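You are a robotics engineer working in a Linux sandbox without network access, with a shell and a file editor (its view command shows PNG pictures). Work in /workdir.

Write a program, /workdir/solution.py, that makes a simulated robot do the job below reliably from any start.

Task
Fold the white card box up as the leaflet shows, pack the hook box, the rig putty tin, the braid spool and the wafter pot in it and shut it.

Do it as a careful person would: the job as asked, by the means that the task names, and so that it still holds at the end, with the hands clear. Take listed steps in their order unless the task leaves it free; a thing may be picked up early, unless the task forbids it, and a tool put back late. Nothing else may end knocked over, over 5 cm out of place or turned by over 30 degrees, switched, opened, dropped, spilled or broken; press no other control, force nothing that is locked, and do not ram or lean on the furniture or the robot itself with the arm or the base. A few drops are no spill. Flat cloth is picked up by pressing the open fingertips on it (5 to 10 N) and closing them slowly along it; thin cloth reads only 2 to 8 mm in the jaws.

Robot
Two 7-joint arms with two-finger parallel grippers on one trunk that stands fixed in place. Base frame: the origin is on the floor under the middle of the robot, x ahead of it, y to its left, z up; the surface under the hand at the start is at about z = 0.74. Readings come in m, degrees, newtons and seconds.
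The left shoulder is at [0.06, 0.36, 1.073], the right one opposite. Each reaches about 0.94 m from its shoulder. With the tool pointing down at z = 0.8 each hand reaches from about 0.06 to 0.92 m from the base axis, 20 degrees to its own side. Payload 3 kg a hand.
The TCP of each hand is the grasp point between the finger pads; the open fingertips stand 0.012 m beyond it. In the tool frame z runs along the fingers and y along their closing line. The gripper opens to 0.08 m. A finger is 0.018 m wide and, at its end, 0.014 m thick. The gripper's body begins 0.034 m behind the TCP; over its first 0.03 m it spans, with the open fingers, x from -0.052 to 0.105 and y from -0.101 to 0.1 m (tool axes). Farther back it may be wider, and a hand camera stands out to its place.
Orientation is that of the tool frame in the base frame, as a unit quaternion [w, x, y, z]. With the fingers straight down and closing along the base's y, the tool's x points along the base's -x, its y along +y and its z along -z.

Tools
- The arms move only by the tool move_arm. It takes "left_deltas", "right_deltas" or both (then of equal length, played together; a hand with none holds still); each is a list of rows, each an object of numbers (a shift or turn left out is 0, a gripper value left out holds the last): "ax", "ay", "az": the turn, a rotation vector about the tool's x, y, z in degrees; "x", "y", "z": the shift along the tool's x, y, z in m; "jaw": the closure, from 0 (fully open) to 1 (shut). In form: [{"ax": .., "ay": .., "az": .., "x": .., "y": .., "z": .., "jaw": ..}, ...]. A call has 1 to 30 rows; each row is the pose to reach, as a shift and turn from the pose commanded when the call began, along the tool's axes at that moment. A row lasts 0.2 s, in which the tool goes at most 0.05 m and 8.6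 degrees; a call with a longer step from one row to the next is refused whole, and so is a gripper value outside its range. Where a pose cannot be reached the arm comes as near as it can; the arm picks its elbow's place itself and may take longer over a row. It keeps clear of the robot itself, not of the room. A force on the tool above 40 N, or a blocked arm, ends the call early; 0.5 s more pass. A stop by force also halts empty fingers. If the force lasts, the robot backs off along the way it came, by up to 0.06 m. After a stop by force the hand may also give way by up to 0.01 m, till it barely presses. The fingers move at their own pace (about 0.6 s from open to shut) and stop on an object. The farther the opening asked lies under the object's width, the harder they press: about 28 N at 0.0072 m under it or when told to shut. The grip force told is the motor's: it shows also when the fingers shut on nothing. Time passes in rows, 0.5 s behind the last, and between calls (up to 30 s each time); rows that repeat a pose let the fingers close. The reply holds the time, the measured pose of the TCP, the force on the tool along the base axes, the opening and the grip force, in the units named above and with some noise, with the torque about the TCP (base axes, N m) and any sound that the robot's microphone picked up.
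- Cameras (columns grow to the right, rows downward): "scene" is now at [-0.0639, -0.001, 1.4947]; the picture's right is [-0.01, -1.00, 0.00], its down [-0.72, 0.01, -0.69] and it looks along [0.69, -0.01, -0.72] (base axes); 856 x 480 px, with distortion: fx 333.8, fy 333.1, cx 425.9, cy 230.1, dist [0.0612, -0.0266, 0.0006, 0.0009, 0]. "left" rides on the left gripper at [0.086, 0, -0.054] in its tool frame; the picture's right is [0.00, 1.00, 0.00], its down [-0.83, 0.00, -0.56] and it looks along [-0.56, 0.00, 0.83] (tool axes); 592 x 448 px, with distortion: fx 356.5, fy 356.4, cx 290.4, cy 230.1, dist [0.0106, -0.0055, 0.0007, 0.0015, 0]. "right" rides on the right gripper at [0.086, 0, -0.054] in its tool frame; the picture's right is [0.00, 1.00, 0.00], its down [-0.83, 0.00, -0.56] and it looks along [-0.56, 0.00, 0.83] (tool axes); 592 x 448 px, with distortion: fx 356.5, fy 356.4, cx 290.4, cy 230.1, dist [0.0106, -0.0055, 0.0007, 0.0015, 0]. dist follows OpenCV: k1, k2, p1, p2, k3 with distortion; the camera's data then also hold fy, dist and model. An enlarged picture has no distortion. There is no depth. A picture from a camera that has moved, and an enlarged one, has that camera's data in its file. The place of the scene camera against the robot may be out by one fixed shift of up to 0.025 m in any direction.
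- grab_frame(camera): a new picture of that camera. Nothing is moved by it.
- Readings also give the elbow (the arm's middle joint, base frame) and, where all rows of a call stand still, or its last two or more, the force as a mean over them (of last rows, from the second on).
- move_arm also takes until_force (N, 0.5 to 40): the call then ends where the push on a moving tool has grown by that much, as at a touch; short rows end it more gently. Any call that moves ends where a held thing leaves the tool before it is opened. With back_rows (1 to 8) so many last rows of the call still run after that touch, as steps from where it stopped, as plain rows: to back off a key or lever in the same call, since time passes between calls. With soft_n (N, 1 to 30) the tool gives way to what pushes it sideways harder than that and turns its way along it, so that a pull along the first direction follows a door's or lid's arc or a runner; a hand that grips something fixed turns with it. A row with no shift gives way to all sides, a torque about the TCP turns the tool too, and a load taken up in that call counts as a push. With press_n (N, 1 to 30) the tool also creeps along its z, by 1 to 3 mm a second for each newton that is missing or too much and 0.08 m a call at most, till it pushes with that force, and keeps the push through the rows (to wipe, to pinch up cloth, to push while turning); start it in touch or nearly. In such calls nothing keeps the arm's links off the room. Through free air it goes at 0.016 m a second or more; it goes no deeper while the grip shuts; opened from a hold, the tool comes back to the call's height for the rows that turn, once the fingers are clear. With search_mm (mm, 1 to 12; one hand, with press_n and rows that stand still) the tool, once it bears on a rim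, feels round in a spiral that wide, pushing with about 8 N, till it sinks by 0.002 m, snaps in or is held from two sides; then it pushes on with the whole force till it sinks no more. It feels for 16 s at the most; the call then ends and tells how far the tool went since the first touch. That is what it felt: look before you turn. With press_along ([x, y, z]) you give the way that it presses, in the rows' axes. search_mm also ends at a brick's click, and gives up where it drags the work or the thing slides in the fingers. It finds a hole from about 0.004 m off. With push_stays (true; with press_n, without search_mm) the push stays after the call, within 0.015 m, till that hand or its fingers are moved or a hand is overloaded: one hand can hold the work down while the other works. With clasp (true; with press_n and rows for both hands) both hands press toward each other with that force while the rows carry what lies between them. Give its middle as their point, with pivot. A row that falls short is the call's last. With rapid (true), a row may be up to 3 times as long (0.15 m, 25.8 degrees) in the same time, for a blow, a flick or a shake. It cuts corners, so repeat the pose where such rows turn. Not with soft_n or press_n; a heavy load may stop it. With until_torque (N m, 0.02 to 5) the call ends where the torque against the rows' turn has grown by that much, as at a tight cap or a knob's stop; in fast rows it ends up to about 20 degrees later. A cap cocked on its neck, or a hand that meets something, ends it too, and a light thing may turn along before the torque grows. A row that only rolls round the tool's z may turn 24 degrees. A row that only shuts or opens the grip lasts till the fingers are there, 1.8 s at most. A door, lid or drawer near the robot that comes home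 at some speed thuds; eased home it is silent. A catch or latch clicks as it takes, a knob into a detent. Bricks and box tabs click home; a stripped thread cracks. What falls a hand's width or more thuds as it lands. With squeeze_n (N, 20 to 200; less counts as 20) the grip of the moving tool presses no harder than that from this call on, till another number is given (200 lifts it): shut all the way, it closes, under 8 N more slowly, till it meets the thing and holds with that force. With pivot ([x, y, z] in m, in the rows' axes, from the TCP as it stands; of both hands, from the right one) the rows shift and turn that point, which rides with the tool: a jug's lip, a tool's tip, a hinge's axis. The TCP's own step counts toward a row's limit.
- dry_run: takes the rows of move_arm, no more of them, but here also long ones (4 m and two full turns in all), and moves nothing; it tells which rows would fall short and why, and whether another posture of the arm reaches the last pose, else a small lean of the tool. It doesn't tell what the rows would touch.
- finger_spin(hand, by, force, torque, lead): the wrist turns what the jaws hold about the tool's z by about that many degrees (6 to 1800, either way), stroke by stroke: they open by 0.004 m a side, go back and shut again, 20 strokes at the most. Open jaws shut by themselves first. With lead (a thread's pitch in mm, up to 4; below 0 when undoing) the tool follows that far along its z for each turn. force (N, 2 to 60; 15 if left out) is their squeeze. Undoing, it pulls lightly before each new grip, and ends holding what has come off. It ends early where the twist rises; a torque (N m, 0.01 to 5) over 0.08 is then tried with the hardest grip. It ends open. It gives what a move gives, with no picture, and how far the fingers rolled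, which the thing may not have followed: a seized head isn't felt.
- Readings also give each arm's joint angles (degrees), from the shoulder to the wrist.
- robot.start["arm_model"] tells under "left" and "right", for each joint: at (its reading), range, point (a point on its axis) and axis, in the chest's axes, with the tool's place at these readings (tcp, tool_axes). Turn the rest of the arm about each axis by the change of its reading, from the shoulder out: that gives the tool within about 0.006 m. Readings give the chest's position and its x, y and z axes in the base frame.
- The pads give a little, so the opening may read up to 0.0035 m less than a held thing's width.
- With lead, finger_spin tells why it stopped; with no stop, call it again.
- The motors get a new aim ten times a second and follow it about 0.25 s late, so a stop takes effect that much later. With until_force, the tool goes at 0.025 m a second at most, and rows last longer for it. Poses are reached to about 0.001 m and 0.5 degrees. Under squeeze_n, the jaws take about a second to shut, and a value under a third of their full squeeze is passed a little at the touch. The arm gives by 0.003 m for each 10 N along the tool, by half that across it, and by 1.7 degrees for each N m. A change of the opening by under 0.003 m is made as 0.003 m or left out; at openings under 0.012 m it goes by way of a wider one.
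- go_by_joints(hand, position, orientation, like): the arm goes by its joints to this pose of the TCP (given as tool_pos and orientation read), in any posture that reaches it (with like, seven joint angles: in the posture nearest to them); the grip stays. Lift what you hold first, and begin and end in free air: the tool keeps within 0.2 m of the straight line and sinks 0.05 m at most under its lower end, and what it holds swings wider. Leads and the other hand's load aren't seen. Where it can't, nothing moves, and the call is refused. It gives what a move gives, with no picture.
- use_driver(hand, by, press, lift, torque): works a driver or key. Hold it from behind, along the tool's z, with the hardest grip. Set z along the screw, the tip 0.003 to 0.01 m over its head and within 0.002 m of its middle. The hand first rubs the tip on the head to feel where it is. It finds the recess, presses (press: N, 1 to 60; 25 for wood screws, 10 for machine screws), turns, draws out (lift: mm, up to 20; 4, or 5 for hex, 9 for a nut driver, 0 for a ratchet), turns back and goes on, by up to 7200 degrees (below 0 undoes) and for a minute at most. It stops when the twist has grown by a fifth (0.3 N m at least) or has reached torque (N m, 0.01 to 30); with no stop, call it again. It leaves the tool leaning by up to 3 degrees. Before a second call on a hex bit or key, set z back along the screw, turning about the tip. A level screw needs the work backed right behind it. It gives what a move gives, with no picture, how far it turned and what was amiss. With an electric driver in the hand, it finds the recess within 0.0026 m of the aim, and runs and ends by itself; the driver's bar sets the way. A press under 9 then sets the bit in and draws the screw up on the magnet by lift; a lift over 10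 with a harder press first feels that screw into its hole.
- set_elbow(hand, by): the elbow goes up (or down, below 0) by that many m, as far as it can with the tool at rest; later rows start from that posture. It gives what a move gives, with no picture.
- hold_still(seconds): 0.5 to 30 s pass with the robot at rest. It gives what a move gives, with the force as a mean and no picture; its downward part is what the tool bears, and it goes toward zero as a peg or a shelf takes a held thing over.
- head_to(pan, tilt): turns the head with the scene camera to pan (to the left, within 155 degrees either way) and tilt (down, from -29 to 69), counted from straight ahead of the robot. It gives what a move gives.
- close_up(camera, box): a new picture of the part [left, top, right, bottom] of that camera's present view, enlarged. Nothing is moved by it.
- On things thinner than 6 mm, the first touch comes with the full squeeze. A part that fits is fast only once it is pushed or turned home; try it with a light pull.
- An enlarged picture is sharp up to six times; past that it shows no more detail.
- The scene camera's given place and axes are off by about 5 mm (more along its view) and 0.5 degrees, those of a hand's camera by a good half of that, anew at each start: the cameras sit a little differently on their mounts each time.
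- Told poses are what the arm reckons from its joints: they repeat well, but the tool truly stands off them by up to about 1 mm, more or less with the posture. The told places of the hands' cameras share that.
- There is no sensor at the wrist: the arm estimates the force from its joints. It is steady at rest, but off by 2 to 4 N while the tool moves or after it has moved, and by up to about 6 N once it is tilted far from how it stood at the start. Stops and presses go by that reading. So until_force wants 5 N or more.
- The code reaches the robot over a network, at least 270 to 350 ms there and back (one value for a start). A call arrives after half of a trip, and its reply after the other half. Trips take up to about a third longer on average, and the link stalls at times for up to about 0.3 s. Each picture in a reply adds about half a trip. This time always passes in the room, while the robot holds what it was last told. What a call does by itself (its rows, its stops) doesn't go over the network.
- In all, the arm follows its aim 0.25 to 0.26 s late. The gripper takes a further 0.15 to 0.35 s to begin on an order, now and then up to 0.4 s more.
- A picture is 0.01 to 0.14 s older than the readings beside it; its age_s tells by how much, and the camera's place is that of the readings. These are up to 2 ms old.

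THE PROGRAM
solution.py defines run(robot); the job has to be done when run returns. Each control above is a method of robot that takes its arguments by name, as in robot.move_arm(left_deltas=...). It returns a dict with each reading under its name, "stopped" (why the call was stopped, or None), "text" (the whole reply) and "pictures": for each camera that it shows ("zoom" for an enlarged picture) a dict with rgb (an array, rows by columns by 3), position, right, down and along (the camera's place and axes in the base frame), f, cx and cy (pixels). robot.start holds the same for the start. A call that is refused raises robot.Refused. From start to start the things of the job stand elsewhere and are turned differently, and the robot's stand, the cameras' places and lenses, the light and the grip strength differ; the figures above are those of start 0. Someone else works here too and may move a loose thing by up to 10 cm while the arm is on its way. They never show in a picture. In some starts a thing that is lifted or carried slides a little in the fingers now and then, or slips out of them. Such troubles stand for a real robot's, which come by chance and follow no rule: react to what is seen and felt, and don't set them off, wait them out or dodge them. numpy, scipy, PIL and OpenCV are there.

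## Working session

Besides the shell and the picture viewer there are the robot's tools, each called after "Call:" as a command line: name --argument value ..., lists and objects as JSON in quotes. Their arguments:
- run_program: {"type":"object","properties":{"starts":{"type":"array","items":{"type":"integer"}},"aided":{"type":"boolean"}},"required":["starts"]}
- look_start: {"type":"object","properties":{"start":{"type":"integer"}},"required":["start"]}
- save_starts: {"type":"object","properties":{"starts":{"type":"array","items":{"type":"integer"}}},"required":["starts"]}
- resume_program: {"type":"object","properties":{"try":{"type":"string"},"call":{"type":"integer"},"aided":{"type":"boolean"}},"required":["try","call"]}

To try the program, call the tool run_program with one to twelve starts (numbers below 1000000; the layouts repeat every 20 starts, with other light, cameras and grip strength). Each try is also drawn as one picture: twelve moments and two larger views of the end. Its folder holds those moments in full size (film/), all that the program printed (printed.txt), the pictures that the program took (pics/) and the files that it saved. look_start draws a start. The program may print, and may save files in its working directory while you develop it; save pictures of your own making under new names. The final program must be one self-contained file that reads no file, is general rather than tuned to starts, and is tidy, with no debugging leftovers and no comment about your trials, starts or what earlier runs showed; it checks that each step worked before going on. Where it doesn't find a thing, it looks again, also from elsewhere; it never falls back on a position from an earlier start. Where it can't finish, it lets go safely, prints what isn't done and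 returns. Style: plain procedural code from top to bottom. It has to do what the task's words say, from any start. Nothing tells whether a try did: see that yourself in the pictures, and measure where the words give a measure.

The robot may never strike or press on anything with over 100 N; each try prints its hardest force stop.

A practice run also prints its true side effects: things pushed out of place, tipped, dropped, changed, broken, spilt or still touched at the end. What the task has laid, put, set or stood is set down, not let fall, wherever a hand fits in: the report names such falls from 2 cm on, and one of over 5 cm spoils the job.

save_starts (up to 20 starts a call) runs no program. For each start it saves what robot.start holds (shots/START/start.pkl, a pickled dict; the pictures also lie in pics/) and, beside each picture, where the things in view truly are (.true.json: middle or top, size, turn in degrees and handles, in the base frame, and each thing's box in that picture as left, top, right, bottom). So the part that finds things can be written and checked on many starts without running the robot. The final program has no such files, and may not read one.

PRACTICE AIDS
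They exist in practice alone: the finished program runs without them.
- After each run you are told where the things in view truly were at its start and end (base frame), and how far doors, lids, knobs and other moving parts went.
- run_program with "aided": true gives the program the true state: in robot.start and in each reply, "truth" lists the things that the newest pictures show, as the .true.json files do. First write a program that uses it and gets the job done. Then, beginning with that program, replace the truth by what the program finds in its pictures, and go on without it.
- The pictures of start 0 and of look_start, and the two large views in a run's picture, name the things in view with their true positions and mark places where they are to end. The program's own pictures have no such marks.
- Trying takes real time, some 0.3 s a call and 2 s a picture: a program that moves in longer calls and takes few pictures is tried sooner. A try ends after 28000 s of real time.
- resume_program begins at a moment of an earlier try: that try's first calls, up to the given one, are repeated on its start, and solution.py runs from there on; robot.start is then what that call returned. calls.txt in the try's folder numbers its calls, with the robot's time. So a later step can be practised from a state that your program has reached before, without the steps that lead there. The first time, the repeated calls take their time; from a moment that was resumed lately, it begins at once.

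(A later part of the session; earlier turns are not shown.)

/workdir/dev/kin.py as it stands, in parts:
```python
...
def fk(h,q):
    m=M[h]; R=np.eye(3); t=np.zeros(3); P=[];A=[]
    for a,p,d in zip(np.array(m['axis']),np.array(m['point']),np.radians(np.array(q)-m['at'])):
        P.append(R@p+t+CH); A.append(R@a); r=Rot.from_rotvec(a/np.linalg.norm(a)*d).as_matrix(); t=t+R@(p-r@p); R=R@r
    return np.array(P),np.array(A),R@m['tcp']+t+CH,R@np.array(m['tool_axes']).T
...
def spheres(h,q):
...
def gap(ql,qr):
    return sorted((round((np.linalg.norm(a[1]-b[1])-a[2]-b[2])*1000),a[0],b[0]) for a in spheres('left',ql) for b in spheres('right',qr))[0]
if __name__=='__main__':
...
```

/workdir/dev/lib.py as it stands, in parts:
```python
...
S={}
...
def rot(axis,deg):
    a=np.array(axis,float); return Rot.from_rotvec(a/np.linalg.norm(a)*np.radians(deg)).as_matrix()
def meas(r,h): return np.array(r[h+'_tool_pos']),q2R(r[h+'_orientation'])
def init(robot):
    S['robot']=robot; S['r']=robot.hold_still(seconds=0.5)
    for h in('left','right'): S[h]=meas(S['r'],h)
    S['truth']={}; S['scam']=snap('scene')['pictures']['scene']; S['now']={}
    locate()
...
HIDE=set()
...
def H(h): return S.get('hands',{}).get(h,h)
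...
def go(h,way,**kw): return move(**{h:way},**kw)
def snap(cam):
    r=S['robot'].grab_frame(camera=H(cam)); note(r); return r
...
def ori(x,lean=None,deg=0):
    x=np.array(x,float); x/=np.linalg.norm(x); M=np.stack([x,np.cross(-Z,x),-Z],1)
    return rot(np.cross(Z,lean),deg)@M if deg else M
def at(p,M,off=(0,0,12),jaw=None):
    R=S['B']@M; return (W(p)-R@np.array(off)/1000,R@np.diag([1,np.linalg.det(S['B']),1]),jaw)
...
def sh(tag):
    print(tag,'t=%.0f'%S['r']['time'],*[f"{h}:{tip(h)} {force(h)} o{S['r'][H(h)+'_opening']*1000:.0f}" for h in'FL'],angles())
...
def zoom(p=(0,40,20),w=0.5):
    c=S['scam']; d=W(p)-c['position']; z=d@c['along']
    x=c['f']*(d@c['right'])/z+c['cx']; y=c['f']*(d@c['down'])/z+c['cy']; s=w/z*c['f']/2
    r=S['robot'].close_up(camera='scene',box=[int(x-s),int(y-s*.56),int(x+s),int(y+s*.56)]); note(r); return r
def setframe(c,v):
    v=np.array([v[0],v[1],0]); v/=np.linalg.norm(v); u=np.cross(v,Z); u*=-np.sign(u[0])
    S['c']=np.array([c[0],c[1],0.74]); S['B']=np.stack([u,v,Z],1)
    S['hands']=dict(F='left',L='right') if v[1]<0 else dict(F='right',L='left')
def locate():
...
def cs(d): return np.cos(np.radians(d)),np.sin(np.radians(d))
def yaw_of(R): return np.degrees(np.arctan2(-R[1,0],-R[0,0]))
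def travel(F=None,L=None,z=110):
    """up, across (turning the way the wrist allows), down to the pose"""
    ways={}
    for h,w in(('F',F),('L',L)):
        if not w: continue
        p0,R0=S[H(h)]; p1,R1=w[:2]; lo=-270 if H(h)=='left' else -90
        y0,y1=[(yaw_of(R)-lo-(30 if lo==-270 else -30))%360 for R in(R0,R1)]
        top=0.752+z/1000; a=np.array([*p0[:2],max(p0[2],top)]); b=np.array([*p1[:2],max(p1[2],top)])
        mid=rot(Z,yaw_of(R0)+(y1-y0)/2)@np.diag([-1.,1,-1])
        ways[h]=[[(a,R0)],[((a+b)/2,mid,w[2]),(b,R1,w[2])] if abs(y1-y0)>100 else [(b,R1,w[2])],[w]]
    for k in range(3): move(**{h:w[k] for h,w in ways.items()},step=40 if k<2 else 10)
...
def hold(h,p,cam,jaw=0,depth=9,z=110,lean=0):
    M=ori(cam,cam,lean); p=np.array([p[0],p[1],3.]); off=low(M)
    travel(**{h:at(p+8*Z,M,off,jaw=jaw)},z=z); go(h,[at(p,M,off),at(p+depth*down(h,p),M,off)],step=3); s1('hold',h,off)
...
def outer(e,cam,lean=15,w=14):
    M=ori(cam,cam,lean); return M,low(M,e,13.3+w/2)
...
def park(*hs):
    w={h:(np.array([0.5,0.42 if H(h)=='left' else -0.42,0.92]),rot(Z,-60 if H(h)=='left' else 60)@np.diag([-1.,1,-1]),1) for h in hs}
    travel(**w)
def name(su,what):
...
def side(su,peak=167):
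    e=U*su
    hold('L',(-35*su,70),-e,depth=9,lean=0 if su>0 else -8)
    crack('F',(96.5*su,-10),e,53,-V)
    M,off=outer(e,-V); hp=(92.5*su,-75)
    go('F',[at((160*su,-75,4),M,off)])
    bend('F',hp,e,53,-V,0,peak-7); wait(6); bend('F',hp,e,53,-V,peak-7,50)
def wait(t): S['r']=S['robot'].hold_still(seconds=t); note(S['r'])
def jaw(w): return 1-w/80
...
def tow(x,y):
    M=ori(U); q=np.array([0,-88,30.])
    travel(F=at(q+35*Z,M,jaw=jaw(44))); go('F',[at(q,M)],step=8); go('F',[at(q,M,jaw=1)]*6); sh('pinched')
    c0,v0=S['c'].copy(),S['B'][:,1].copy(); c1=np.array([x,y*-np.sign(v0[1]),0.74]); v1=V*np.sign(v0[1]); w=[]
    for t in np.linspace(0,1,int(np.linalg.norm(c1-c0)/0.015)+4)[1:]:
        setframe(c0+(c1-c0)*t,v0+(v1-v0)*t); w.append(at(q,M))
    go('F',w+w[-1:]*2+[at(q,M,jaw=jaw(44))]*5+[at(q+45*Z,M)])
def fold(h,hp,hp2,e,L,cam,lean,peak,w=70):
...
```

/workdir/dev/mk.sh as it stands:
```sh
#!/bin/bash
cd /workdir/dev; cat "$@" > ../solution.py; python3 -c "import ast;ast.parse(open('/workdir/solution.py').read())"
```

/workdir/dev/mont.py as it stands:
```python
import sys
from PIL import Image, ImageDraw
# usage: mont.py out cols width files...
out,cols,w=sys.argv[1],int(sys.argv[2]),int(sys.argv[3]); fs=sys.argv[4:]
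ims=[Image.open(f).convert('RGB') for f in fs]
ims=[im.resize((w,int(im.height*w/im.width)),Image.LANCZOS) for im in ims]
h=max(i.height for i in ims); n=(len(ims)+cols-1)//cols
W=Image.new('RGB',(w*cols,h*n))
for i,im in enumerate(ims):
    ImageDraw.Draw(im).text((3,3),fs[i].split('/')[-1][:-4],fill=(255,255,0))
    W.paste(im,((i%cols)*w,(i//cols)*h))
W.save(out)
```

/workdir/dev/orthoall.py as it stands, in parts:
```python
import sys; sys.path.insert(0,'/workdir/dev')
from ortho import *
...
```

Call:
resume_program --try "044_start0" --call 180 --aided true

```text
start 0: the program ran to its end; ended at 469 s after 25 calls; force stops 0; side effects: none; picture: runs/046_start0/film.png
truly, at the start (base frame, m): white card box middle [0.614, 0.031, 0.741], turned 167.0 degrees; hook box middle [0.766, -0.426, 0.749], turned 150.0 degrees; white card box inside top [0.614, 0.029, 0.743], turned 167.0 degrees; rig putty tin middle [0.815, -0.316, 0.749], turned 7.0 degrees; braid spool middle [0.492, 0.287, 0.749], turned -140.0 degrees; wafter pot middle [0.818, 0.241, 0.753], turned 23.0 degrees; white card box right front ear middle [0.521, 0.173, 0.741], turned to -0.0 degrees (shut 90.0, open 0.0); white card box right side middle [0.494, 0.059, 0.741], turned to 0.0 degrees (shut 90.0, open 0.0); white card box wall top middle [0.648, 0.175, 0.741], turned to -0.0 degrees (shut 90.0, open 0.0); white card box front wall middle [0.641, 0.146, 0.741], turned to -0.0 degrees (shut 90.0, open 0.0); white card box inner wall middle [0.655, 0.204, 0.741], turned to -0.0 degrees (shut 90.0, open 0.0); white card box left lid wing middle [0.67, -0.223, 0.741], turned to 0.0 degrees (shut 90.0, open 0.0); white card box lid middle [0.561, -0.194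, 0.741], turned to 0.0 degrees (shut 90.0, open 0.0); white card box lid flap middle [0.536, -0.3, 0.741], turned to 0.0 degrees (shut 90.0, open 0.0); white card box left back ear middle [0.707, -0.112, 0.741], turned to 0.0 degrees (shut 90.0, open 0.0); white card box back wall middle [0.587, -0.084, 0.741], turned to -0.0 degrees (shut 90.0, open 0.0)
truly, at the end (base frame, m): white card box middle [0.47, 0.139, 0.742], turned -180.0 degrees; hook box middle [0.766, -0.426, 0.749], turned 150.0 degrees; white card box inside top [0.47, 0.137, 0.743], turned -180.0 degrees; rig putty tin middle [0.815, -0.316, 0.749], turned 7.0 degrees; braid spool middle [0.492, 0.287, 0.749], turned -140.0 degrees; wafter pot middle [0.818, 0.241, 0.753], turned 23.0 degrees; white card box back wall middle [0.47, 0.021, 0.742], turned to -0.1 degrees (shut 90.0, open 0.0); white card box lid middle [0.471, -0.092, 0.741], turned to 0.1 degrees (shut 90.0, open 0.0); white card box right lid wing middle [0.358, -0.096, 0.742], turned to 0.1 degrees (shut 90.0, open 0.0); white card box right back ear middle [0.403, 0.047, 0.769], turned to 84.0 degrees (shut 90.0, open 0.0); white card box left back ear middle [0.538, 0.048, 0.769], turned to 84.4 degrees (shut 90.0, open 0.0); white card box left lid wing middle [0.584, -0.095, 0.742], turned to 0.1 degrees (shut 90.0, open 0.0); white card box lid flap middle [0.471, -0.201, 0.742], turned to 0.0 degrees (shut 90.0, open 0.0); white card box left side middle [0.567, 0.139, 0.768], turned to 89.0 degrees (shut 90.0, open 0.0); white card box right side middle [0.373, 0.139, 0.768], turned to 89.0 degrees (shut 90.0, open 0.0); white card box inner wall middle [0.47, 0.224, 0.769], turned to 97.5 degrees (shut 90.0, open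 0.0)
truly, parts that move: white card box right front ear turns from 90 (shut) to 0 (open) degrees: -0 at the start, -0 to 89.6 on the way, 89.6 at the end; white card box right side turns from 90 (shut) to 0 (open) degrees: 0 at the start, 0 to 89 on the way, 89 at the end; white card box wall top turns from 90 (shut) to 0 (open) degrees: -0 at the start, -0 to 83.3 on the way, 81.6 at the end; white card box front wall turns from 90 (shut) to 0 (open) degrees: -0 at the start, -0 to 89.6 on the way, 89.5 at the end; white card box inner wall turns from 90 (shut) to 0 (open) degrees: -0 at the start, -0 to 97.5 on the way, 97.5 at the end; white card box left lid wing turns from 90 (shut) to 0 (open) degrees: 0 at the start, 0 to 0.1 on the way, 0.1 at the end; white card box lid turns from 90 (shut) to 0 (open) degrees: 0 at the start, 0 to 0.1 on the way, 0.1 at the end; white card box lid flap turns from 90 (shut) to 0 (open) degrees: 0 at the start, 0 to 0 on the way, 0 at the end
moved [0. 0.] yaw -0.0
start [-1.0, -2.7, -6.7, 147.2, -0.7, 35.8, -67.2] [1.7, -2.0, -9.5, 147.9, -1.1, 34.3, -67.0] [0.127, 0.3711, 1.393] [0.1311, -0.372, 1.3919]
F [22.4, 30.4, 20.7, 130.5, 34.3, 9.1, -84.0] [1.7, -2.0, -9.5, 147.9, -1.1, 34.3, -67.0] [0.258, 0.2469, 1.3069] [0.1311, -0.372, 1.3919]
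L [22.4, 30.4, 20.7, 130.5, 34.2, 9.1, -83.9] [50.2, 8.3, -5.9, 160.3, 102.8, 15.9, -146.6] [0.258, 0.2469, 1.3069] [0.1478, -0.268, 1.374]
[]
[]
elbow [-14.2, 45.8, 46.0, 127.9, -54.5, 14.9, -17.7] [125.8, 35.7, -75.0, 163.3, 107.3, 47.0, -134.9] [0.3329, 0.3681, 1.252] [0.0061, -0.15, 1.3171]
[]
[]
elbow [-26.8, 59.9, 58.7, 125.2, -75.7, 28.8, -6.6] [131.6, 50.0, -77.1, 164.4, 110.7, 60.1, -130.3] [0.3549, 0.4299, 1.1948] [-0.0491, -0.117, 1.2621]
moved L [-26.8, 59.9, 58.7, 125.2, -75.7, 28.8, -6.6] [131.7, 49.9, -77.2, 164.4, 110.6, 60.1, -130.3] [0.3549, 0.4299, 1.1948] [-0.0479, -0.117, 1.2622]
wait [-26.8, 59.9, 58.7, 125.2, -75.7, 28.8, -6.6] [131.6, 49.9, -77.2, 164.4, 110.6, 60.1, -130.3] [0.3549, 0.4299, 1.1948] [-0.0479, -0.117, 1.2622]
moved F [-26.8, 59.8, 58.7, 125.2, -75.7, 28.7, -6.6] [131.6, 49.9, -77.2, 164.4, 110.6, 60.1, -130.3] [0.3549, 0.4299, 1.1948] [-0.0479, -0.117, 1.2622]
park [-101.8, 43.1, 92.4, 143.0, -56.0, 55.3, -28.9] [85.7, 52.8, -93.1, 142.5, 63.5, 63.0, -111.4] [0.0969, 0.5861, 1.3061] [0.1612, -0.1178, 1.2669]
again [-26.0, 58.6, 58.0, 125.3, -74.8, 28.0, -6.9] [130.9, 48.2, -77.1, 164.2, 110.1, 58.6, -131.1] [0.354, 0.4249, 1.1998] [-0.0419, -0.1197, 1.2702]
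```

```bash
cd /workdir; cat >> dev/kin.py <<'EOF'
def step(h,q,p,R,lam=0.02,W=np.ones(7)):
    lo,hi=np.array(M[h]['range']).T; q=np.array(q,float)
    for it in range(30):
        P,A,t,T=fk(h,q); e=np.r_[p-t,0.3*Rot.from_matrix(R@T.T).as_rotvec()]
        if np.linalg.norm(e)<2e-4: break
        J=np.vstack([np.cross(A,t-P).T,0.3*A.T])*W
        for k in range(3):
            d=np.degrees(W*(J.T@np.linalg.solve(J@J.T+lam**2*np.eye(6),e)))
            bad=((q>=hi-1e-6)&(d>0))|((q<=lo+1e-6)&(d<0))
            if not bad.any(): break
            J[:,bad]=0
        q=np.clip(q+d,lo,hi)
    return q,np.linalg.norm(e)
EOF
cat > /tmp/t.py <<'EOF'
import sys; sys.path.insert(0,'/workdir/dev')
import kin,numpy as np
exec(open('/workdir/dev/lib.py').read())
class Fake:
    def __init__(s,ql,qr): s.q=dict(left=np.array(ql,float),right=np.array(qr,float)); s.cmd={h:kin.fk(h,s.q[h])[2:] for h in s.q}
    def rep(s):
        r=dict(stopped=None,text='time',time=0)
        for h in s.q:
            t,T=kin.fk(h,s.q[h])[2:]; x=Rot.from_matrix(T).as_quat(); r[h+'_tool_pos']=t; r[h+'_orientation']=[x[3],*x[:3]]
        return r
    def move_arm(s,**k):
        for h in s.q:
            if h+'_deltas' in k:
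                p0,R0=s.cmd[h]
                for w in k[h+'_deltas']:
                    s.cmd[h]=(p0+R0@[w['x'],w['y'],w['z']],R0@Rot.from_rotvec([w['ax'],w['ay'],w['az']],degrees=True).as_matrix())
                    s.q[h],e=kin.step(h,s.q[h],*s.cmd[h])
        return s.rep()
for ql,qr in (([-1.0, -2.7, -6.7, 147.2, -0.7, 35.8, -67.2],[1.7, -2.0, -9.5, 147.9, -1.1, 34.3, -67.0]),([-101.8, 43.1, 92.4, 143.0, -56.0, 55.3, -28.9],[85.7, 52.8, -93.1, 142.5, 63.5, 63.0, -111.4])):
    f=Fake(ql,qr); S['robot']=f
    for h in f.q: S[h]=meas(f.rep(),h)
    setframe((0.47,0.139),(0,-1))
    M=ori(-V,-V,20); travel(F=at((0,160,40),M,jaw=0))
    M2,off=outer(U,V,21,70); travel(L=at((110,300,40),M2,off,0.1)); print(f.q,kin.gap(*f.q.values()))
print(kin.gap([22.4, 30.4, 20.7, 130.5, 34.2, 9.1, -83.9],[50.2, 8.3, -5.9, 160.3, 102.8, 15.9, -146.6]))
EOF
python3 /tmp/t.py
```

```text
Traceback (most recent call last):
  File "/tmp/t.py", line 22, in <module>
    setframe((0.47,0.139),(0,-1))
    ~~~~~~~~^^^^^^^^^^^^^^^^^^^^^
  File "<string>", line 80, in setframe
numpy._core._exceptions._UFuncOutputCastingError: Cannot cast ufunc 'divide' output from dtype('float64') to dtype('int64') with casting rule 'same_kind'
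```

```bash
cd /workdir; sed -i 's/(0,-1))/(0.,-1.))/' /tmp/t.py; python3 /tmp/t.py
```

```text
{'left': array([ 22.2,  30.4,  20.8, 130.6,  32.6,   9.4, -82.6]), 'right': array([  50.8,    8.3,   -6.5,  160.4,  102.8,   16.2, -146.8])} (22, 'bridge', 'bridge')
{'left': array([-26. ,  58.7,  58. , 125.3, -73.9,  28. ,  -7.5]), 'right': array([ 130.9,   48. ,  -77.2,  164.2,  110. ,   58.5, -131.1])} (120, 'hand', 'mx')
(21, 'bridge', 'bridge')
```

```bash
cd /workdir; cat > dev/fake.py <<'EOF'
import sys; sys.path.insert(0,'/workdir/dev')
import kin,numpy as np
from scipy.spatial.transform import Rotation as Rot
class Fake:
    def __init__(s,ql,qr):
        s.q=dict(left=np.array(ql,float),right=np.array(qr,float)); s.cmd={h:kin.fk(h,s.q[h])[2:] for h in s.q}; s.reset()
    def reset(s): s.g=(999,); s.err=0; s.marg=(999,)
    def rep(s):
        r=dict(stopped=None,text='time',time=0)
        for h in s.q:
            t,T=kin.fk(h,s.q[h])[2:]; x=Rot.from_matrix(T).as_quat(); r[h+'_tool_pos']=t; r[h+'_orientation']=[x[3],*x[:3]]
            r[h+'_wrist_force']=[0,0,0]; r[h+'_opening']=0; r[h+'_joint angles']=s.q[h]
        return r
    def hold_still(s,**k): return s.rep()
    def move_arm(s,**k):
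        hs=[h for h in s.q if h+'_deltas' in k]; st=dict(s.cmd); n=len(k[hs[0]+'_deltas'])
        for i in range(n):
            for h in hs:
                p0,R0=st[h]; w=k[h+'_deltas'][i]
                s.cmd[h]=(p0+R0@[w['x'],w['y'],w['z']],R0@Rot.from_rotvec([w['ax'],w['ay'],w['az']],degrees=True).as_matrix())
                s.q[h],e=kin.step(h,s.q[h],*s.cmd[h]); s.err=max(s.err,e)
                lo,hi=np.array(kin.M[h]['range']).T; m=np.minimum(s.q[h]-lo,hi-s.q[h]); s.marg=min(s.marg,(round(m.min()),h[0],int(m.argmin())+1))
            if i%3==0 or i==n-1: s.g=min(s.g,kin.gap(s.q['left'],s.q['right']))
        return s.rep()
def mirror(q): return np.array(q)
def home(p,az,q1):
    R=Rot.from_euler('z',az+180,degrees=True).as_matrix()@np.diag([-1.,1,-1])
    def f(q):
        _,_,t,T=kin.fk('left',q); return np.r_[(t-p)*1000,Rot.from_matrix(T.T@R).as_rotvec()*300,q[0]-q1]
    return kin.least_squares(f,[q1,20,-q1,140,-10,40,-60]).x
EOF
python3 - <<'EOF'
import re
s=open('/workdir/dev/kin.py').read()
s=s.replace('''    return sorted((round((np.linalg.norm(a[1]-b[1])-a[2]-b[2])*1000),a[0],b[0]) for a in spheres('left',ql) for b in spheres('right',qr))[0]''','''    a,b=spheres('left',ql),spheres('right',qr)
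    d=np.linalg.norm(np.array([x[1] for x in a])[:,None]-np.array([x[1] for x in b]),axis=2)-np.add.outer([x[2] for x in a],[x[2] for x in b])
    i,j=np.unravel_index(d.argmin(),d.shape); return (round(d[i,j]*1000),a[i][0],b[j][0])''')
open('/workdir/dev/kin.py','w').write(s)
EOF
cat > /tmp/t.py <<'EOF'
import sys; sys.path.insert(0,'/workdir/dev')
from fake import *
import builtins
exec(open('/workdir/dev/lib.py').read())
s1=sh=zoom=locate=park=lambda *a,**k:None
def wings(su):
    hold('F',(-10*su,185),-V,depth=13,lean=20,jaw=jaw(66)); fold('L',(91.9*su,255),(89*su,260),U*su,46,V,21,162)
def wings0(su):
    hold('F',(-45*su,200),-U*su,depth=10,lean=0 if su>0 else -8); fold('L',(91.9*su,255),(89*su,275),U*su,46,V,15,162)
def flap():
    hold('F',(0,195),-V,depth=13,lean=20); fold('L',(-38,317.5),(-38,315),V,45,-U,15,172)
ops=[('side+',0,lambda:side(1)),('side-',0,lambda:side(-1)),('front',0,front_up),('w+',.14,lambda:wings(1)),('w-',.14,lambda:wings(-1)),('w0+',.14,lambda:wings0(1)),('w0-',.14,lambda:wings0(-1)),('flap',.14,flap)]
for q1 in(0,-30,-55,-80):
    q=home(np.array([0.48,0.33,0.92]),90,q1); P=kin.fk('left',q)[0]; print('home',q,P[3]*1000,P[5]*1000)
    for xc in(0.46,0.60):
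      out=[]
      for n,y,op in ops:
        f=Fake(q,q); S['robot']=f
        for h in f.q: S[h]=meas(f.rep(),h)
        setframe((xc,y),(0.,-1.))
        try: op()
        except Stop: pass
        out.append(f"{n}:{f.g[0]}{f.g[1][0]}{f.g[2][0]} m{f.marg[0]}{f.marg[1]}{f.marg[2]}"+(' ERR%.0f'%(f.err*1000) if f.err>0.001 else ''))
      print(' ',xc,' | '.join(out))
EOF
time python3 /tmp/t.py
```

```text
home [ -0.   -6.4   4.2 151.7   0.8  34.6 -86.5] [ 106.7  354.  1396.2] [ 392.3  335.4 1127. ]
  0.46 side+:32hb m11l4 | side-:4bj m22l4 | front:36hj m21l4 | w+:-31bb m7r4 | w-:43mh m22l4 | w0+:-34bb m7r4 | w0-:-32jb m22l4 | flap:22mh m22l4
  0.6 side+:14hb m21l4 | side-:2bj m22l4 | front:36hj m22l4 | w+:-7bb m20r4 | w-:42mh m22l4 | w0+:16bh m20r4 | w0-:-29jb m22l4 | flap:22mh m22l4
home [-30.   -7.7  35.1 151.6   7.7  34.9 -91.5] [ 105.1  331.3 1395.2] [ 392.1  327.7 1127. ]
  0.46 side+:33hh m10l4 | side-:31bj m22l4 | front:36hj m21l4 | w+:28bb m8r4 | w-:43mh m22l4 | w0+:-19bb m8r4 | w0-:-10jb m22l4 | flap:22mh m22l4
  0.6 side+:32hh m21l4 | side-:17bj m22l4 | front:36hj m22l4 | w+:38mh m20r4 | w-:42mh m22l4 | w0+:18hh m20r4 | w0-:-15jb m22l4 | flap:22mh m22l4
home [-55.  -12.5  61.4 151.2  18.6  36.3 -99.4] [ 102.3  294.2 1390.1] [ 393.3  315.7 1127. ]
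  0.46 side+:33hh m14l4 | side-:32bb m23l4 | front:36hj m22l4 | w+:39mh m9r4 | w-:43mh m23l4 | w0+:19hh m9r4 | w0-:12jb m23l4 | flap:22mh m23l4
  0.6 side+:32hh m22l4 | side-:28bj m20l2 | front:36hj m23l4 | w+:38mh m20r4 | w-:42mh m23l4 | w0+:18hh m20r4 | w0-:-3jb m23l4 | flap:22mh m23l4
home [ -80.   -65.9   84.1  145.3   71.2   73.6 -133.8] [  91.2   65.  1209.7] [ 416.6  269.1 1127. ]
  0.46 side+:-81bf m14r7 | side-:-66ff m18r2 | front:-114ff m20l2 | w+:-105ff m9r4 | w-:-62ff m27l2 | w0+:-96fb m11r4 | w0-:-65ff m16l2 | flap:-63ff m0r7
  0.6 side+:-91bf m18r7 | side-:-69ff m10l2 | front:-115ff m17l2 | w+:-108ff m22l2 | w-:-87ff m19r2 | w0+:-105ff m18l2 | w0-:-69ff m13l2 | flap:-87ff m4r7
real	0m8.391s
user	0m8.548s
sys	0m0.032s
```

```bash
cd /workdir; cat >> dev/fake.py <<'EOF'
def swivel(P):
    a=P[5]-P[0]; a/=np.linalg.norm(a); up=np.array([0,0,1])-a*a[2]; up/=np.linalg.norm(up); e=P[3]-P[0]
    return np.degrees(np.arctan2(e@np.cross(up,a),e@up))
def home(p,az,sw):
    R=Rot.from_euler('z',az+180,degrees=True).as_matrix()@np.diag([-1.,1,-1])
    def f(q):
        P,_,t,T=kin.fk('left',q); return np.r_[(t-p)*1000,Rot.from_matrix(T.T@R).as_rotvec()*300,swivel(P)-sw]
    return kin.least_squares(f,[-50,30,60,140,-30,40,-60]).x
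EOF
python3 - <<'EOF'
s=open('/tmp/t.py').read()
s=s.replace("for q1 in(0,-30,-55,-80):","for q1 in(10,20,30,40):").replace("0.48,0.33,0.92","0.52,0.30,0.90")
open('/tmp/t.py','w').write(s)
EOF
python3 /tmp/t.py
```

```text
home [-67.1  10.4  72.8 143.7 -17.8  34.4 -69.8] [ 164.2  404.2 1379.4] [ 437.5  330.4 1107. ]
  0.46 side+:33hh m10l4 | side-:33hh m29r4 | front:36hj m22l4 | w+:39mh m1r4 | w-:43mh m29l4 | w0+:19hh m3r4 | w0-:18jb m30l4 | flap:22mh m30l4
  0.6 side+:32hh m27l4 | side-:30bj m19l2 | front:36hj m30l4 | w+:38mh m22r4 | w-:42mh m27r2 | w0+:18hh m24r4 | w0-:-1jb m29r2 | flap:22mh m30l4
home [-75.1  20.3  79.7 142.5 -33.1  38.5 -58.9] [ 170.1  458.1 1364.4] [ 444.7  345.4 1107. ]
  0.46 side+:33hh m11l4 | side-:33hh m29r4 | front:36hj m22l4 | w+:39mh m1r4 | w-:43mh m31l4 | w0+:19hh m3r4 | w0-:20hh m31l4 | flap:22mh m31l4
  0.6 side+:32hh m28l4 | side-:33bj m18l2 | front:36hj m31l4 | w+:38mh m23r4 | w-:42mh m25r2 | w0+:18hh m25r4 | w0-:3jb m27r2 | flap:22mh m31l4
home [-77.9  30.2  82.6 141.2 -45.4  44.4 -50.6] [ 175.1  507.2 1340.9] [ 452.1  355.8 1107. ]
  0.46 side+:33hh m12l6 | side-:33hh m30r4 | front:36hj m22l4 | w+:39mh m4r4 | w-:43mh m32l4 | w0+:19hh m6r4 | w0-:20hh m32l4 | flap:22mh m32l4
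  0.6 side+:32hh m30l4 | side-:33hh m15l2 | front:36hj m33l4 | w+:38mh m26r4 | w-:42mh m22r2 | w0+:18hh m23l2 | w0-:8jb m24r2 | flap:22mh m29r2
home [-79.4  40.   84.7 139.9 -55.1  51.3 -44.5] [ 179.3  550.4 1310.1] [ 458.4  362.7 1107. ]
  0.46 side+:33hh m17l4 | side-:33hh m29l2 | front:36hj m23l4 | w+:39mh m10r4 | w-:43mh m30r2 | w0+:19hh m11r4 | w0-:20hh m33l4 | flap:22mh m32r2
  0.6 side+:32hh m26r2 | side-:33hh m13l2 | front:36hj m33r2 | w+:38mh m27l2 | w-:42mh m18r2 | w0+:18hh m20l2 | w0-:14jb m20r2 | flap:22mh m25r2
```

```bash
cd /workdir; sed -i 's/for q1 in(10,20,30,40):/for q1 in(30,36,42):/; s/0.52,0.30,0.90/0.50,0.36,0.90/' /tmp/t.py; python3 /tmp/t.py
```

```text
home [-92.2  29.9  88.2 145.5 -46.2  43.6 -57.3] [ 136.1  522.8 1345.7] [ 426.   407.5 1107. ]
  0.46 side+:33hh m12l4 | side-:33hh m26r4 | front:36hj m22l4 | w+:39mh m3r4 | w-:43mh m27l4 | w0+:19hh m5r4 | w0-:20hh m27l4 | flap:22mh m28l4
  0.6 side+:32hh m25l4 | side-:33hh m16l2 | front:36hj m28l4 | w+:38mh m24r4 | w-:42mh m22r2 | w0+:18hh m24l2 | w0-:8jb m24r2 | flap:22mh m28l4
home [-92.2  35.8  88.3 144.8 -52.2  47.8 -53.4] [ 135.1  550.1 1327.8] [ 429.5  412.5 1107. ]
  0.46 side+:33hh m4l6 | side-:33hh m27r4 | front:36hj m23l4 | w+:39mh m6r4 | w-:43mh m28l4 | w0+:19hh m8r4 | w0-:20hh m28l4 | flap:22mh m28l4
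  0.6 side+:32hh m26l4 | side-:33hh m14l2 | front:36hj m29l4 | w+:38mh m25r4 | w-:42mh m20r2 | w0+:18hh m22l2 | w0-:11jb m22r2 | flap:22mh m27r2
home [-92.2  41.8  88.7 144.1 -57.5  52.2 -50.1] [ 134.2  575.1 1307.3] [ 432.6  416.4 1107. ]
  0.46 side+:33hh m15l4 | side-:33hh m28l2 | front:36hj m24l4 | w+:39mh m9r4 | w-:43mh m29l4 | w0+:19hh m10r4 | w0-:20hh m28l4 | flap:22mh m29l4
  0.6 side+:32hh m26r2 | side-:33hh m13l2 | front:36hj m30l4 | w+:38mh m25r4 | w-:42mh m17r2 | w0+:18hh m20l2 | w0-:14jb m19r2 | flap:22mh m25r2
```

```bash
cd /workdir; python3 - <<'EOF'
s=open('dev/lib.py').read()
s=s.replace("""        p0,R0=S[H(h)]; p1,R1=w[:2]; lo=-270 if H(h)=='left' else -90
        y0,y1=[(yaw_of(R)-lo-(30 if lo==-270 else -30))%360 for R in(R0,R1)]""","""        p0,R0=S[H(h)]; p1,R1=w[:2]; lo=-295 if H(h)=='left' else -65
        y0,y1=[(yaw_of(R)-lo)%360 for R in(R0,R1)]""")
s=s.replace("""    w={h:(np.array([0.5,0.42 if H(h)=='left' else -0.42,0.92]),rot(Z,-60 if H(h)=='left' else 60)@np.diag([-1.,1,-1]),1) for h in hs}
    travel(**w)""","""    w={h:(np.array([0.5,0.36 if H(h)=='left' else -0.36,0.90]),rot(Z,-90 if H(h)=='left' else 90)@np.diag([-1.,1,-1]),1) for h in hs}
    travel(**w)
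    for h in hs:
        d=np.array(S['r'][H(h)+'_joint angles'])-HOME
        if np.abs(d).max()>6:
            q=Rot.from_matrix(w[h][1]).as_quat()
            S['r']=r=S['robot'].go_by_joints(hand=H(h),position=w[h][0].tolist(),orientation=[q[3],*q[:3]],like=HOME)
            print('joints',h,d,np.array(r[H(h)+'_joint angles'])-HOME,r['stopped']); S[H(h)]=w[h][:2]
HOME=[-92.2,41.8,88.7,144.1,-57.5,52.2,-50.1]""")
open('dev/lib.py','w').write(s)
EOF
cat > dev/e22.py <<'EOF'

def main(robot):
    init(robot); zoom(); locate(); HIDE.update(('lbe','rbe','fw','iw','wt','ls','rs','lfe','rfe'))
    park('F','L'); snap('scene')
    for su in(1,-1):
        hold('F',(-5*su,185),-V,depth=11,lean=20,jaw=jaw(66))
        fold('L',(91.9*su,255),(89*su,260),U*su,46,V,18,162)
    hold('F',(0,195),-V,depth=11,lean=20)
    fold('L',(-38,317.5),(-38,315),V,45,-U,15,172)
EOF
dev/mk.sh lib.py e22.py
```

```text
(no output)
```

Call:
resume_program --try "044_start0" --call 180 --aided true

```text
start 0: the program ran to its end; ended at 594 s after 67 calls; force stops 0; side effects: none; picture: runs/047_start0/film.png
truly, at the start (base frame, m): white card box middle [0.614, 0.031, 0.741], turned 167.0 degrees; hook box middle [0.766, -0.426, 0.749], turned 150.0 degrees; white card box inside top [0.614, 0.029, 0.743], turned 167.0 degrees; rig putty tin middle [0.815, -0.316, 0.749], turned 7.0 degrees; braid spool middle [0.492, 0.287, 0.749], turned -140.0 degrees; wafter pot middle [0.818, 0.241, 0.753], turned 23.0 degrees; white card box right front ear middle [0.521, 0.173, 0.741], turned to -0.0 degrees (shut 90.0, open 0.0); white card box right side middle [0.494, 0.059, 0.741], turned to 0.0 degrees (shut 90.0, open 0.0); white card box wall top middle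 [0.648, 0.175, 0.741], turned to -0.0 degrees (shut 90.0, open 0.0); white card box front wall middle [0.641, 0.146, 0.741], turned to -0.0 degrees (shut 90.0, open 0.0); white card box inner wall middle [0.655, 0.204, 0.741], turned to -0.0 degrees (shut 90.0, open 0.0); white card box left lid wing middle [0.67, -0.223, 0.741], turned to 0.0 degrees (shut 90.0, open 0.0); white card box lid middle [0.561, -0.194, 0.741], turned to 0.0 degrees (shut 90.0, open 0.0); white card box lid flap middle [0.536, -0.3, 0.741], turned to 0.0 degrees (shut 90.0, open 0.0); white card box left back ear middle [0.707, -0.112, 0.741], turned to 0.0 degrees (shut 90.0, open 0.0); white card box back wall middle [0.587, -0.084, 0.741], turned to -0.0 degrees (shut 90.0, open 0.0)
truly, at the end (base frame, m): white card box middle [0.464, 0.145, 0.742], turned -180.0 degrees; hook box middle [0.766, -0.426, 0.749], turned 150.0 degrees; white card box inside top [0.464, 0.143, 0.743], turned -180.0 degrees; rig putty tin middle [0.815, -0.316, 0.749], turned 7.0 degrees; braid spool middle [0.492, 0.287, 0.749], turned -140.0 degrees; wafter pot middle [0.818, 0.241, 0.753], turned 23.0 degrees; white card box wall top middle [0.464, 0.233, 0.795], turned to 81.6 degrees (shut 90.0, open 0.0); white card box front wall middle [0.464, 0.237, 0.768], turned to 89.5 degrees (shut 90.0, open 0.0); white card box inner wall middle [0.464, 0.23, 0.769], turned to 97.6 degrees (shut 90.0, open 0.0); white card box right front ear middle [0.396, 0.233, 0.769], turned to 89.6 degrees (shut 90.0, open 0.0); white card box lid flap middle [0.466, -0.168, 0.763], turned to 101.1 degrees (shut 90.0, open 0.0); white card box left side middle [0.561, 0.145, 0.768], turned to 88.9 degrees (shut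 90.0, open 0.0); white card box right side middle [0.367, 0.144, 0.768], turned to 88.9 degrees (shut 90.0, open 0.0); white card box left lid wing middle [0.556, -0.09, 0.762], turned to 94.0 degrees (shut 90.0, open 0.0); white card box lid middle [0.465, -0.086, 0.741], turned to 0.0 degrees (shut 90.0, open 0.0); white card box right lid wing middle [0.375, -0.09, 0.762], turned to 95.6 degrees (shut 90.0, open 0.0)
truly, parts that move: white card box right front ear turns from 90 (shut) to 0 (open) degrees: -0 at the start, -0 to 89.6 on the way, 89.6 at the end; white card box right side turns from 90 (shut) to 0 (open) degrees: 0 at the start, 0 to 89 on the way, 88.9 at the end; white card box wall top turns from 90 (shut) to 0 (open) degrees: -0 at the start, -0 to 81.6 on the way, 81.6 at the end; white card box front wall turns from 90 (shut) to 0 (open) degrees: -0 at the start, -0 to 89.5 on the way, 89.5 at the end; white card box inner wall turns from 90 (shut) to 0 (open) degrees: -0 at the start, -0 to 97.6 on the way, 97.6 at the end; white card box left lid wing turns from 90 (shut) to 0 (open) degrees: 0 at the start, 0 to 158.6 on the way, 94 at the end; white card box lid turns from 90 (shut) to 0 (open) degrees: 0 at the start, 0 to 0.1 on the way, 0 at the end; white card box lid flap turns from 90 (shut) to 0 (open) degrees: 0 at the start, 0 to 169.8 on the way, 101.1 at the end
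moved [0. 0.] yaw -0.0
joints F [ 95.5 -42.3 -92.    4.6  57.2 -20.5 -39.8] [ 0.2 -1.2 -0.2  0.   1.1 -0.7 -0.6] None
joints L [ 98.1 -42.4 -94.7   4.7  57.3 -20.4 -39.7] [ 0.  -1.  -0.1  0.   1.1 -0.6 -0.9] None
hold [ -5.1 184.5   2.8] F [-4.9  6.1 23.7] 
 bite [145.7 255.6   4.2] F [-1.1  0.8 -0.8] rlw=8
 bite [145.7 255.5   4.2] F [-2.4  1.1 -0.9] rlw=24
 90 [ 92.5 260.4  33.1] F [ 2.2  1.6 -3.1] rlw=91
 bend 162 [ 59.1 260.4  14. ] F [2.5 0.5 2. ] rlw=161
held t=468 F:[ -5.  191.7   5.6] [-5.1  4.1 24.1] o66 L:[107.3 252.4  16.3] [ 2.3 -0.   1.2] o70 rlw=161
 bend 70 [101.6 260.4  33.5] F [-0.8  1.9 -0.6] rlw=96
joints L [ -0.1 -10.3  -0.5   1.3   9.3  -7.5  -6. ] [-0.1 -1.4 -0.1  0.2  1.  -1.1 -0.7] None
moved [ 2.1 -1.5] yaw -0.3
done t=482 F:[ -33.5 -219.8  147.7] [1.3 0.6 0.1] o0 L:[-28.4 501.1 148. ] [-0.2  1.6 -0.5] o0 rlw=96
hold [  5.  185.3   2.8] F [-5.7  4.2 23.1] rlw=96
 bite [-145.2  255.5    4.3] F [-0.8  0.4 -1.1] llw=8 rlw=96
 bite [-145.   255.3    4.1] F [-0.6  0.1 -0.6] llw=23 rlw=96
 90 [-90.9 260.5  33.8] F [-4.5  1.  -5.7] llw=90 rlw=96
 bend 162 [-59.2 260.5  15. ] F [-6.1 -0.5  2.8] llw=158 rlw=96
held t=525 F:[  8.1 193.    5.7] [ 1.3  2.6 24.5] o66 L:[-107.3  252.3   17.4] [-5.3 -0.1  2.5] o69 llw=159 rlw=96
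 bend 70 [-101.6  260.6   32.2] F [-0.4  0.8 -1.2] llw=94 rlw=96
moved [ 0.7 -1.5] yaw 0.5
done t=537 F:[ -32.1 -218.2  148.3] [ 1.   1.5 -0.5] o0 L:[-33.4 502.3 148.1] [-1.2 -0.  -0.6] o0 llw=94 rlw=96
hold [ -1.  194.2   2.7] F [-4.8  4.7 21.5] llw=94 rlw=96
 bite [-37.3 370.7   4.7] F [-0.2  0.6 -0.6] llw=94 lf=9 rlw=96
 bite [-37.9 370.6   4.5] F [-0.   0.7 -1.2] llw=94 lf=24 rlw=96
 90 [-37.4 317.   33.4] F [-0.9  2.7 -3.4] llw=94 lf=90 rlw=96
 bend 172 [-37.6 283.9   8.8] F [-0.9  3.1  3.3] llw=94 lf=170 rlw=96
held t=581 F:[ -0.2 199.7   5.7] [-1.7 -1.5 24. ] o79 L:[-29.3 332.2  10.9] [-1.   2.5  3. ] o70 llw=94 lf=170 rlw=96
 bend 70 [-38.  327.6  32.2] F [-1.  -0.2 -1. ] llw=94 lf=101 rlw=96
moved [ 3.1 -2.5] yaw -0.3
done t=593 F:[ -36.4 -214.7  148.2] [ 0.   0.9 -0.2] o0 L:[-33.  504.9 148.5] [-0.1  1.1 -0.9] o0 llw=94 lf=101 rlw=96
```

```bash
cd /workdir; tail -2 runs/047_start0/calls.txt; python3 dev/mont.py /tmp/m.png 2 856 $(ls runs/047_start0/pics/*scene.png | tail -1) $(ls runs/047_start0/pics/*zoom.png | tail -1)  $(ls runs/047_start0/pics/*zoom.png | tail -2 | head -1) $(ls runs/047_start0/pics/*zoom.png | tail -4 | head -1)
```

```text
246 593.4 s move_arm
247 593.7 s close_up
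```

View /tmp/m.png

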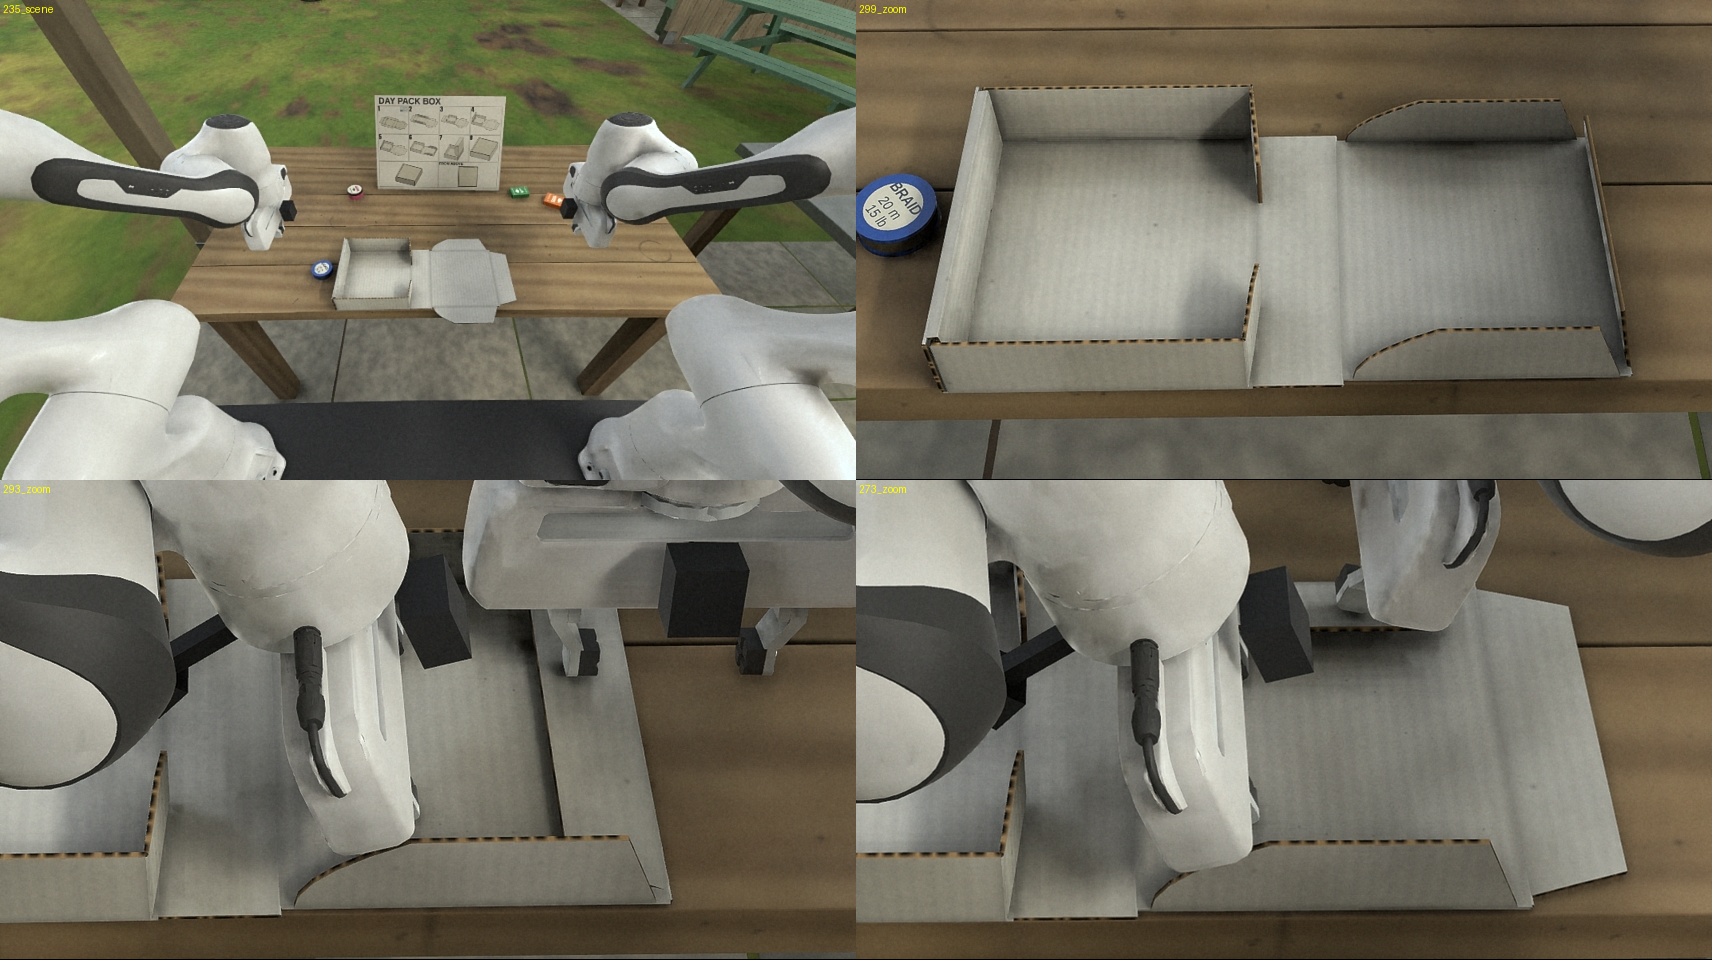

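```bash
cd /workdir; cat >> dev/lib.py <<'EOF'
def backstop(gap=0):
    M=ori(-V,-V,20); off=(-8.6,0,12)
    travel(F=at((0,-93-15,13),M,off,jaw=0),z=90); go('F',[at((0,-93-gap,13),M,off)],step=4); s1('stop','F',off)
def lid_lift(top=50,alpha=98):
    hinge=np.array([0,91.5,1.5]); M0=ori(U,-V,alpha-90); d=-M0[:,2]
    def P(b,j=None,r=17,short=0):
        R=rot(U,b); return at(hinge+R@(V*(226-short)+d*r),R@M0,jaw=j)
    travel(L=P(0,jaw(44),60),z=90); go('L',[P(0)],step=8); go('L',[P(0,1)]*6); sh('flap')
    for a,b in((0,20),(20,top)):
        go('L',[P(t,short=min(t/4,4)) for t in np.linspace(a,b,11)[1:]]); sh(b)
    wait(4); rest=top*0.55
    go('L',[P(t,short=2) for t in np.linspace(top,rest,8)[1:]]+[P(rest,jaw(44))]*5+[P(rest,r=70)]); sh('rel')
def lid_pt(beta,j=None,out=0,inset=25,w=None):
    lean=np.interp(beta,(90,170),(40,10)); c,s=cs(beta); b=min(beta,90)
    A=np.array([0,91.5+53.1*cs(b)[0],1.5+53.1*cs(b)[1]]); n=np.array([0,s,-c]); d=np.array([0,c,s])
    return at(A+d*(173-inset)+n*(out+1.5+8.6*abs(cs(lean-180+beta)[1])),ori(V,V,lean),jaw=j)
def lid_push(a,b,dt=3): go('L',[lid_pt(t) for t in np.linspace(a,b,int(abs(b-a)/dt)+2)]); sh('lid %d'%b)
EOF
cat > dev/e24.py <<'EOF'

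def main(robot):
    init(robot); zoom(); locate(); HIDE.update(('fw','iw','wt','lfe','rfe'))
    tow(0.50,0.0); park('F'); zoom(); locate()
    backstop(); lid_lift()
    p=lid_pt(25,jaw(50),inset=-25); travel(L=p,z=230); go('L',[lid_pt(25)],step=8); sh('under')
    lid_push(25,60); lid_push(60,90); lid_push(90,105); wait(5); zoom((0,50,100),0.6); lid_push(105,45,6)
    go('L',[lid_pt(45,inset=-30,out=10)]); park('F','L'); zoom((0,50,100),0.6); locate(); sh('back wall')
EOF
dev/mk.sh lib.py e24.py
```

```text
(no output)
```

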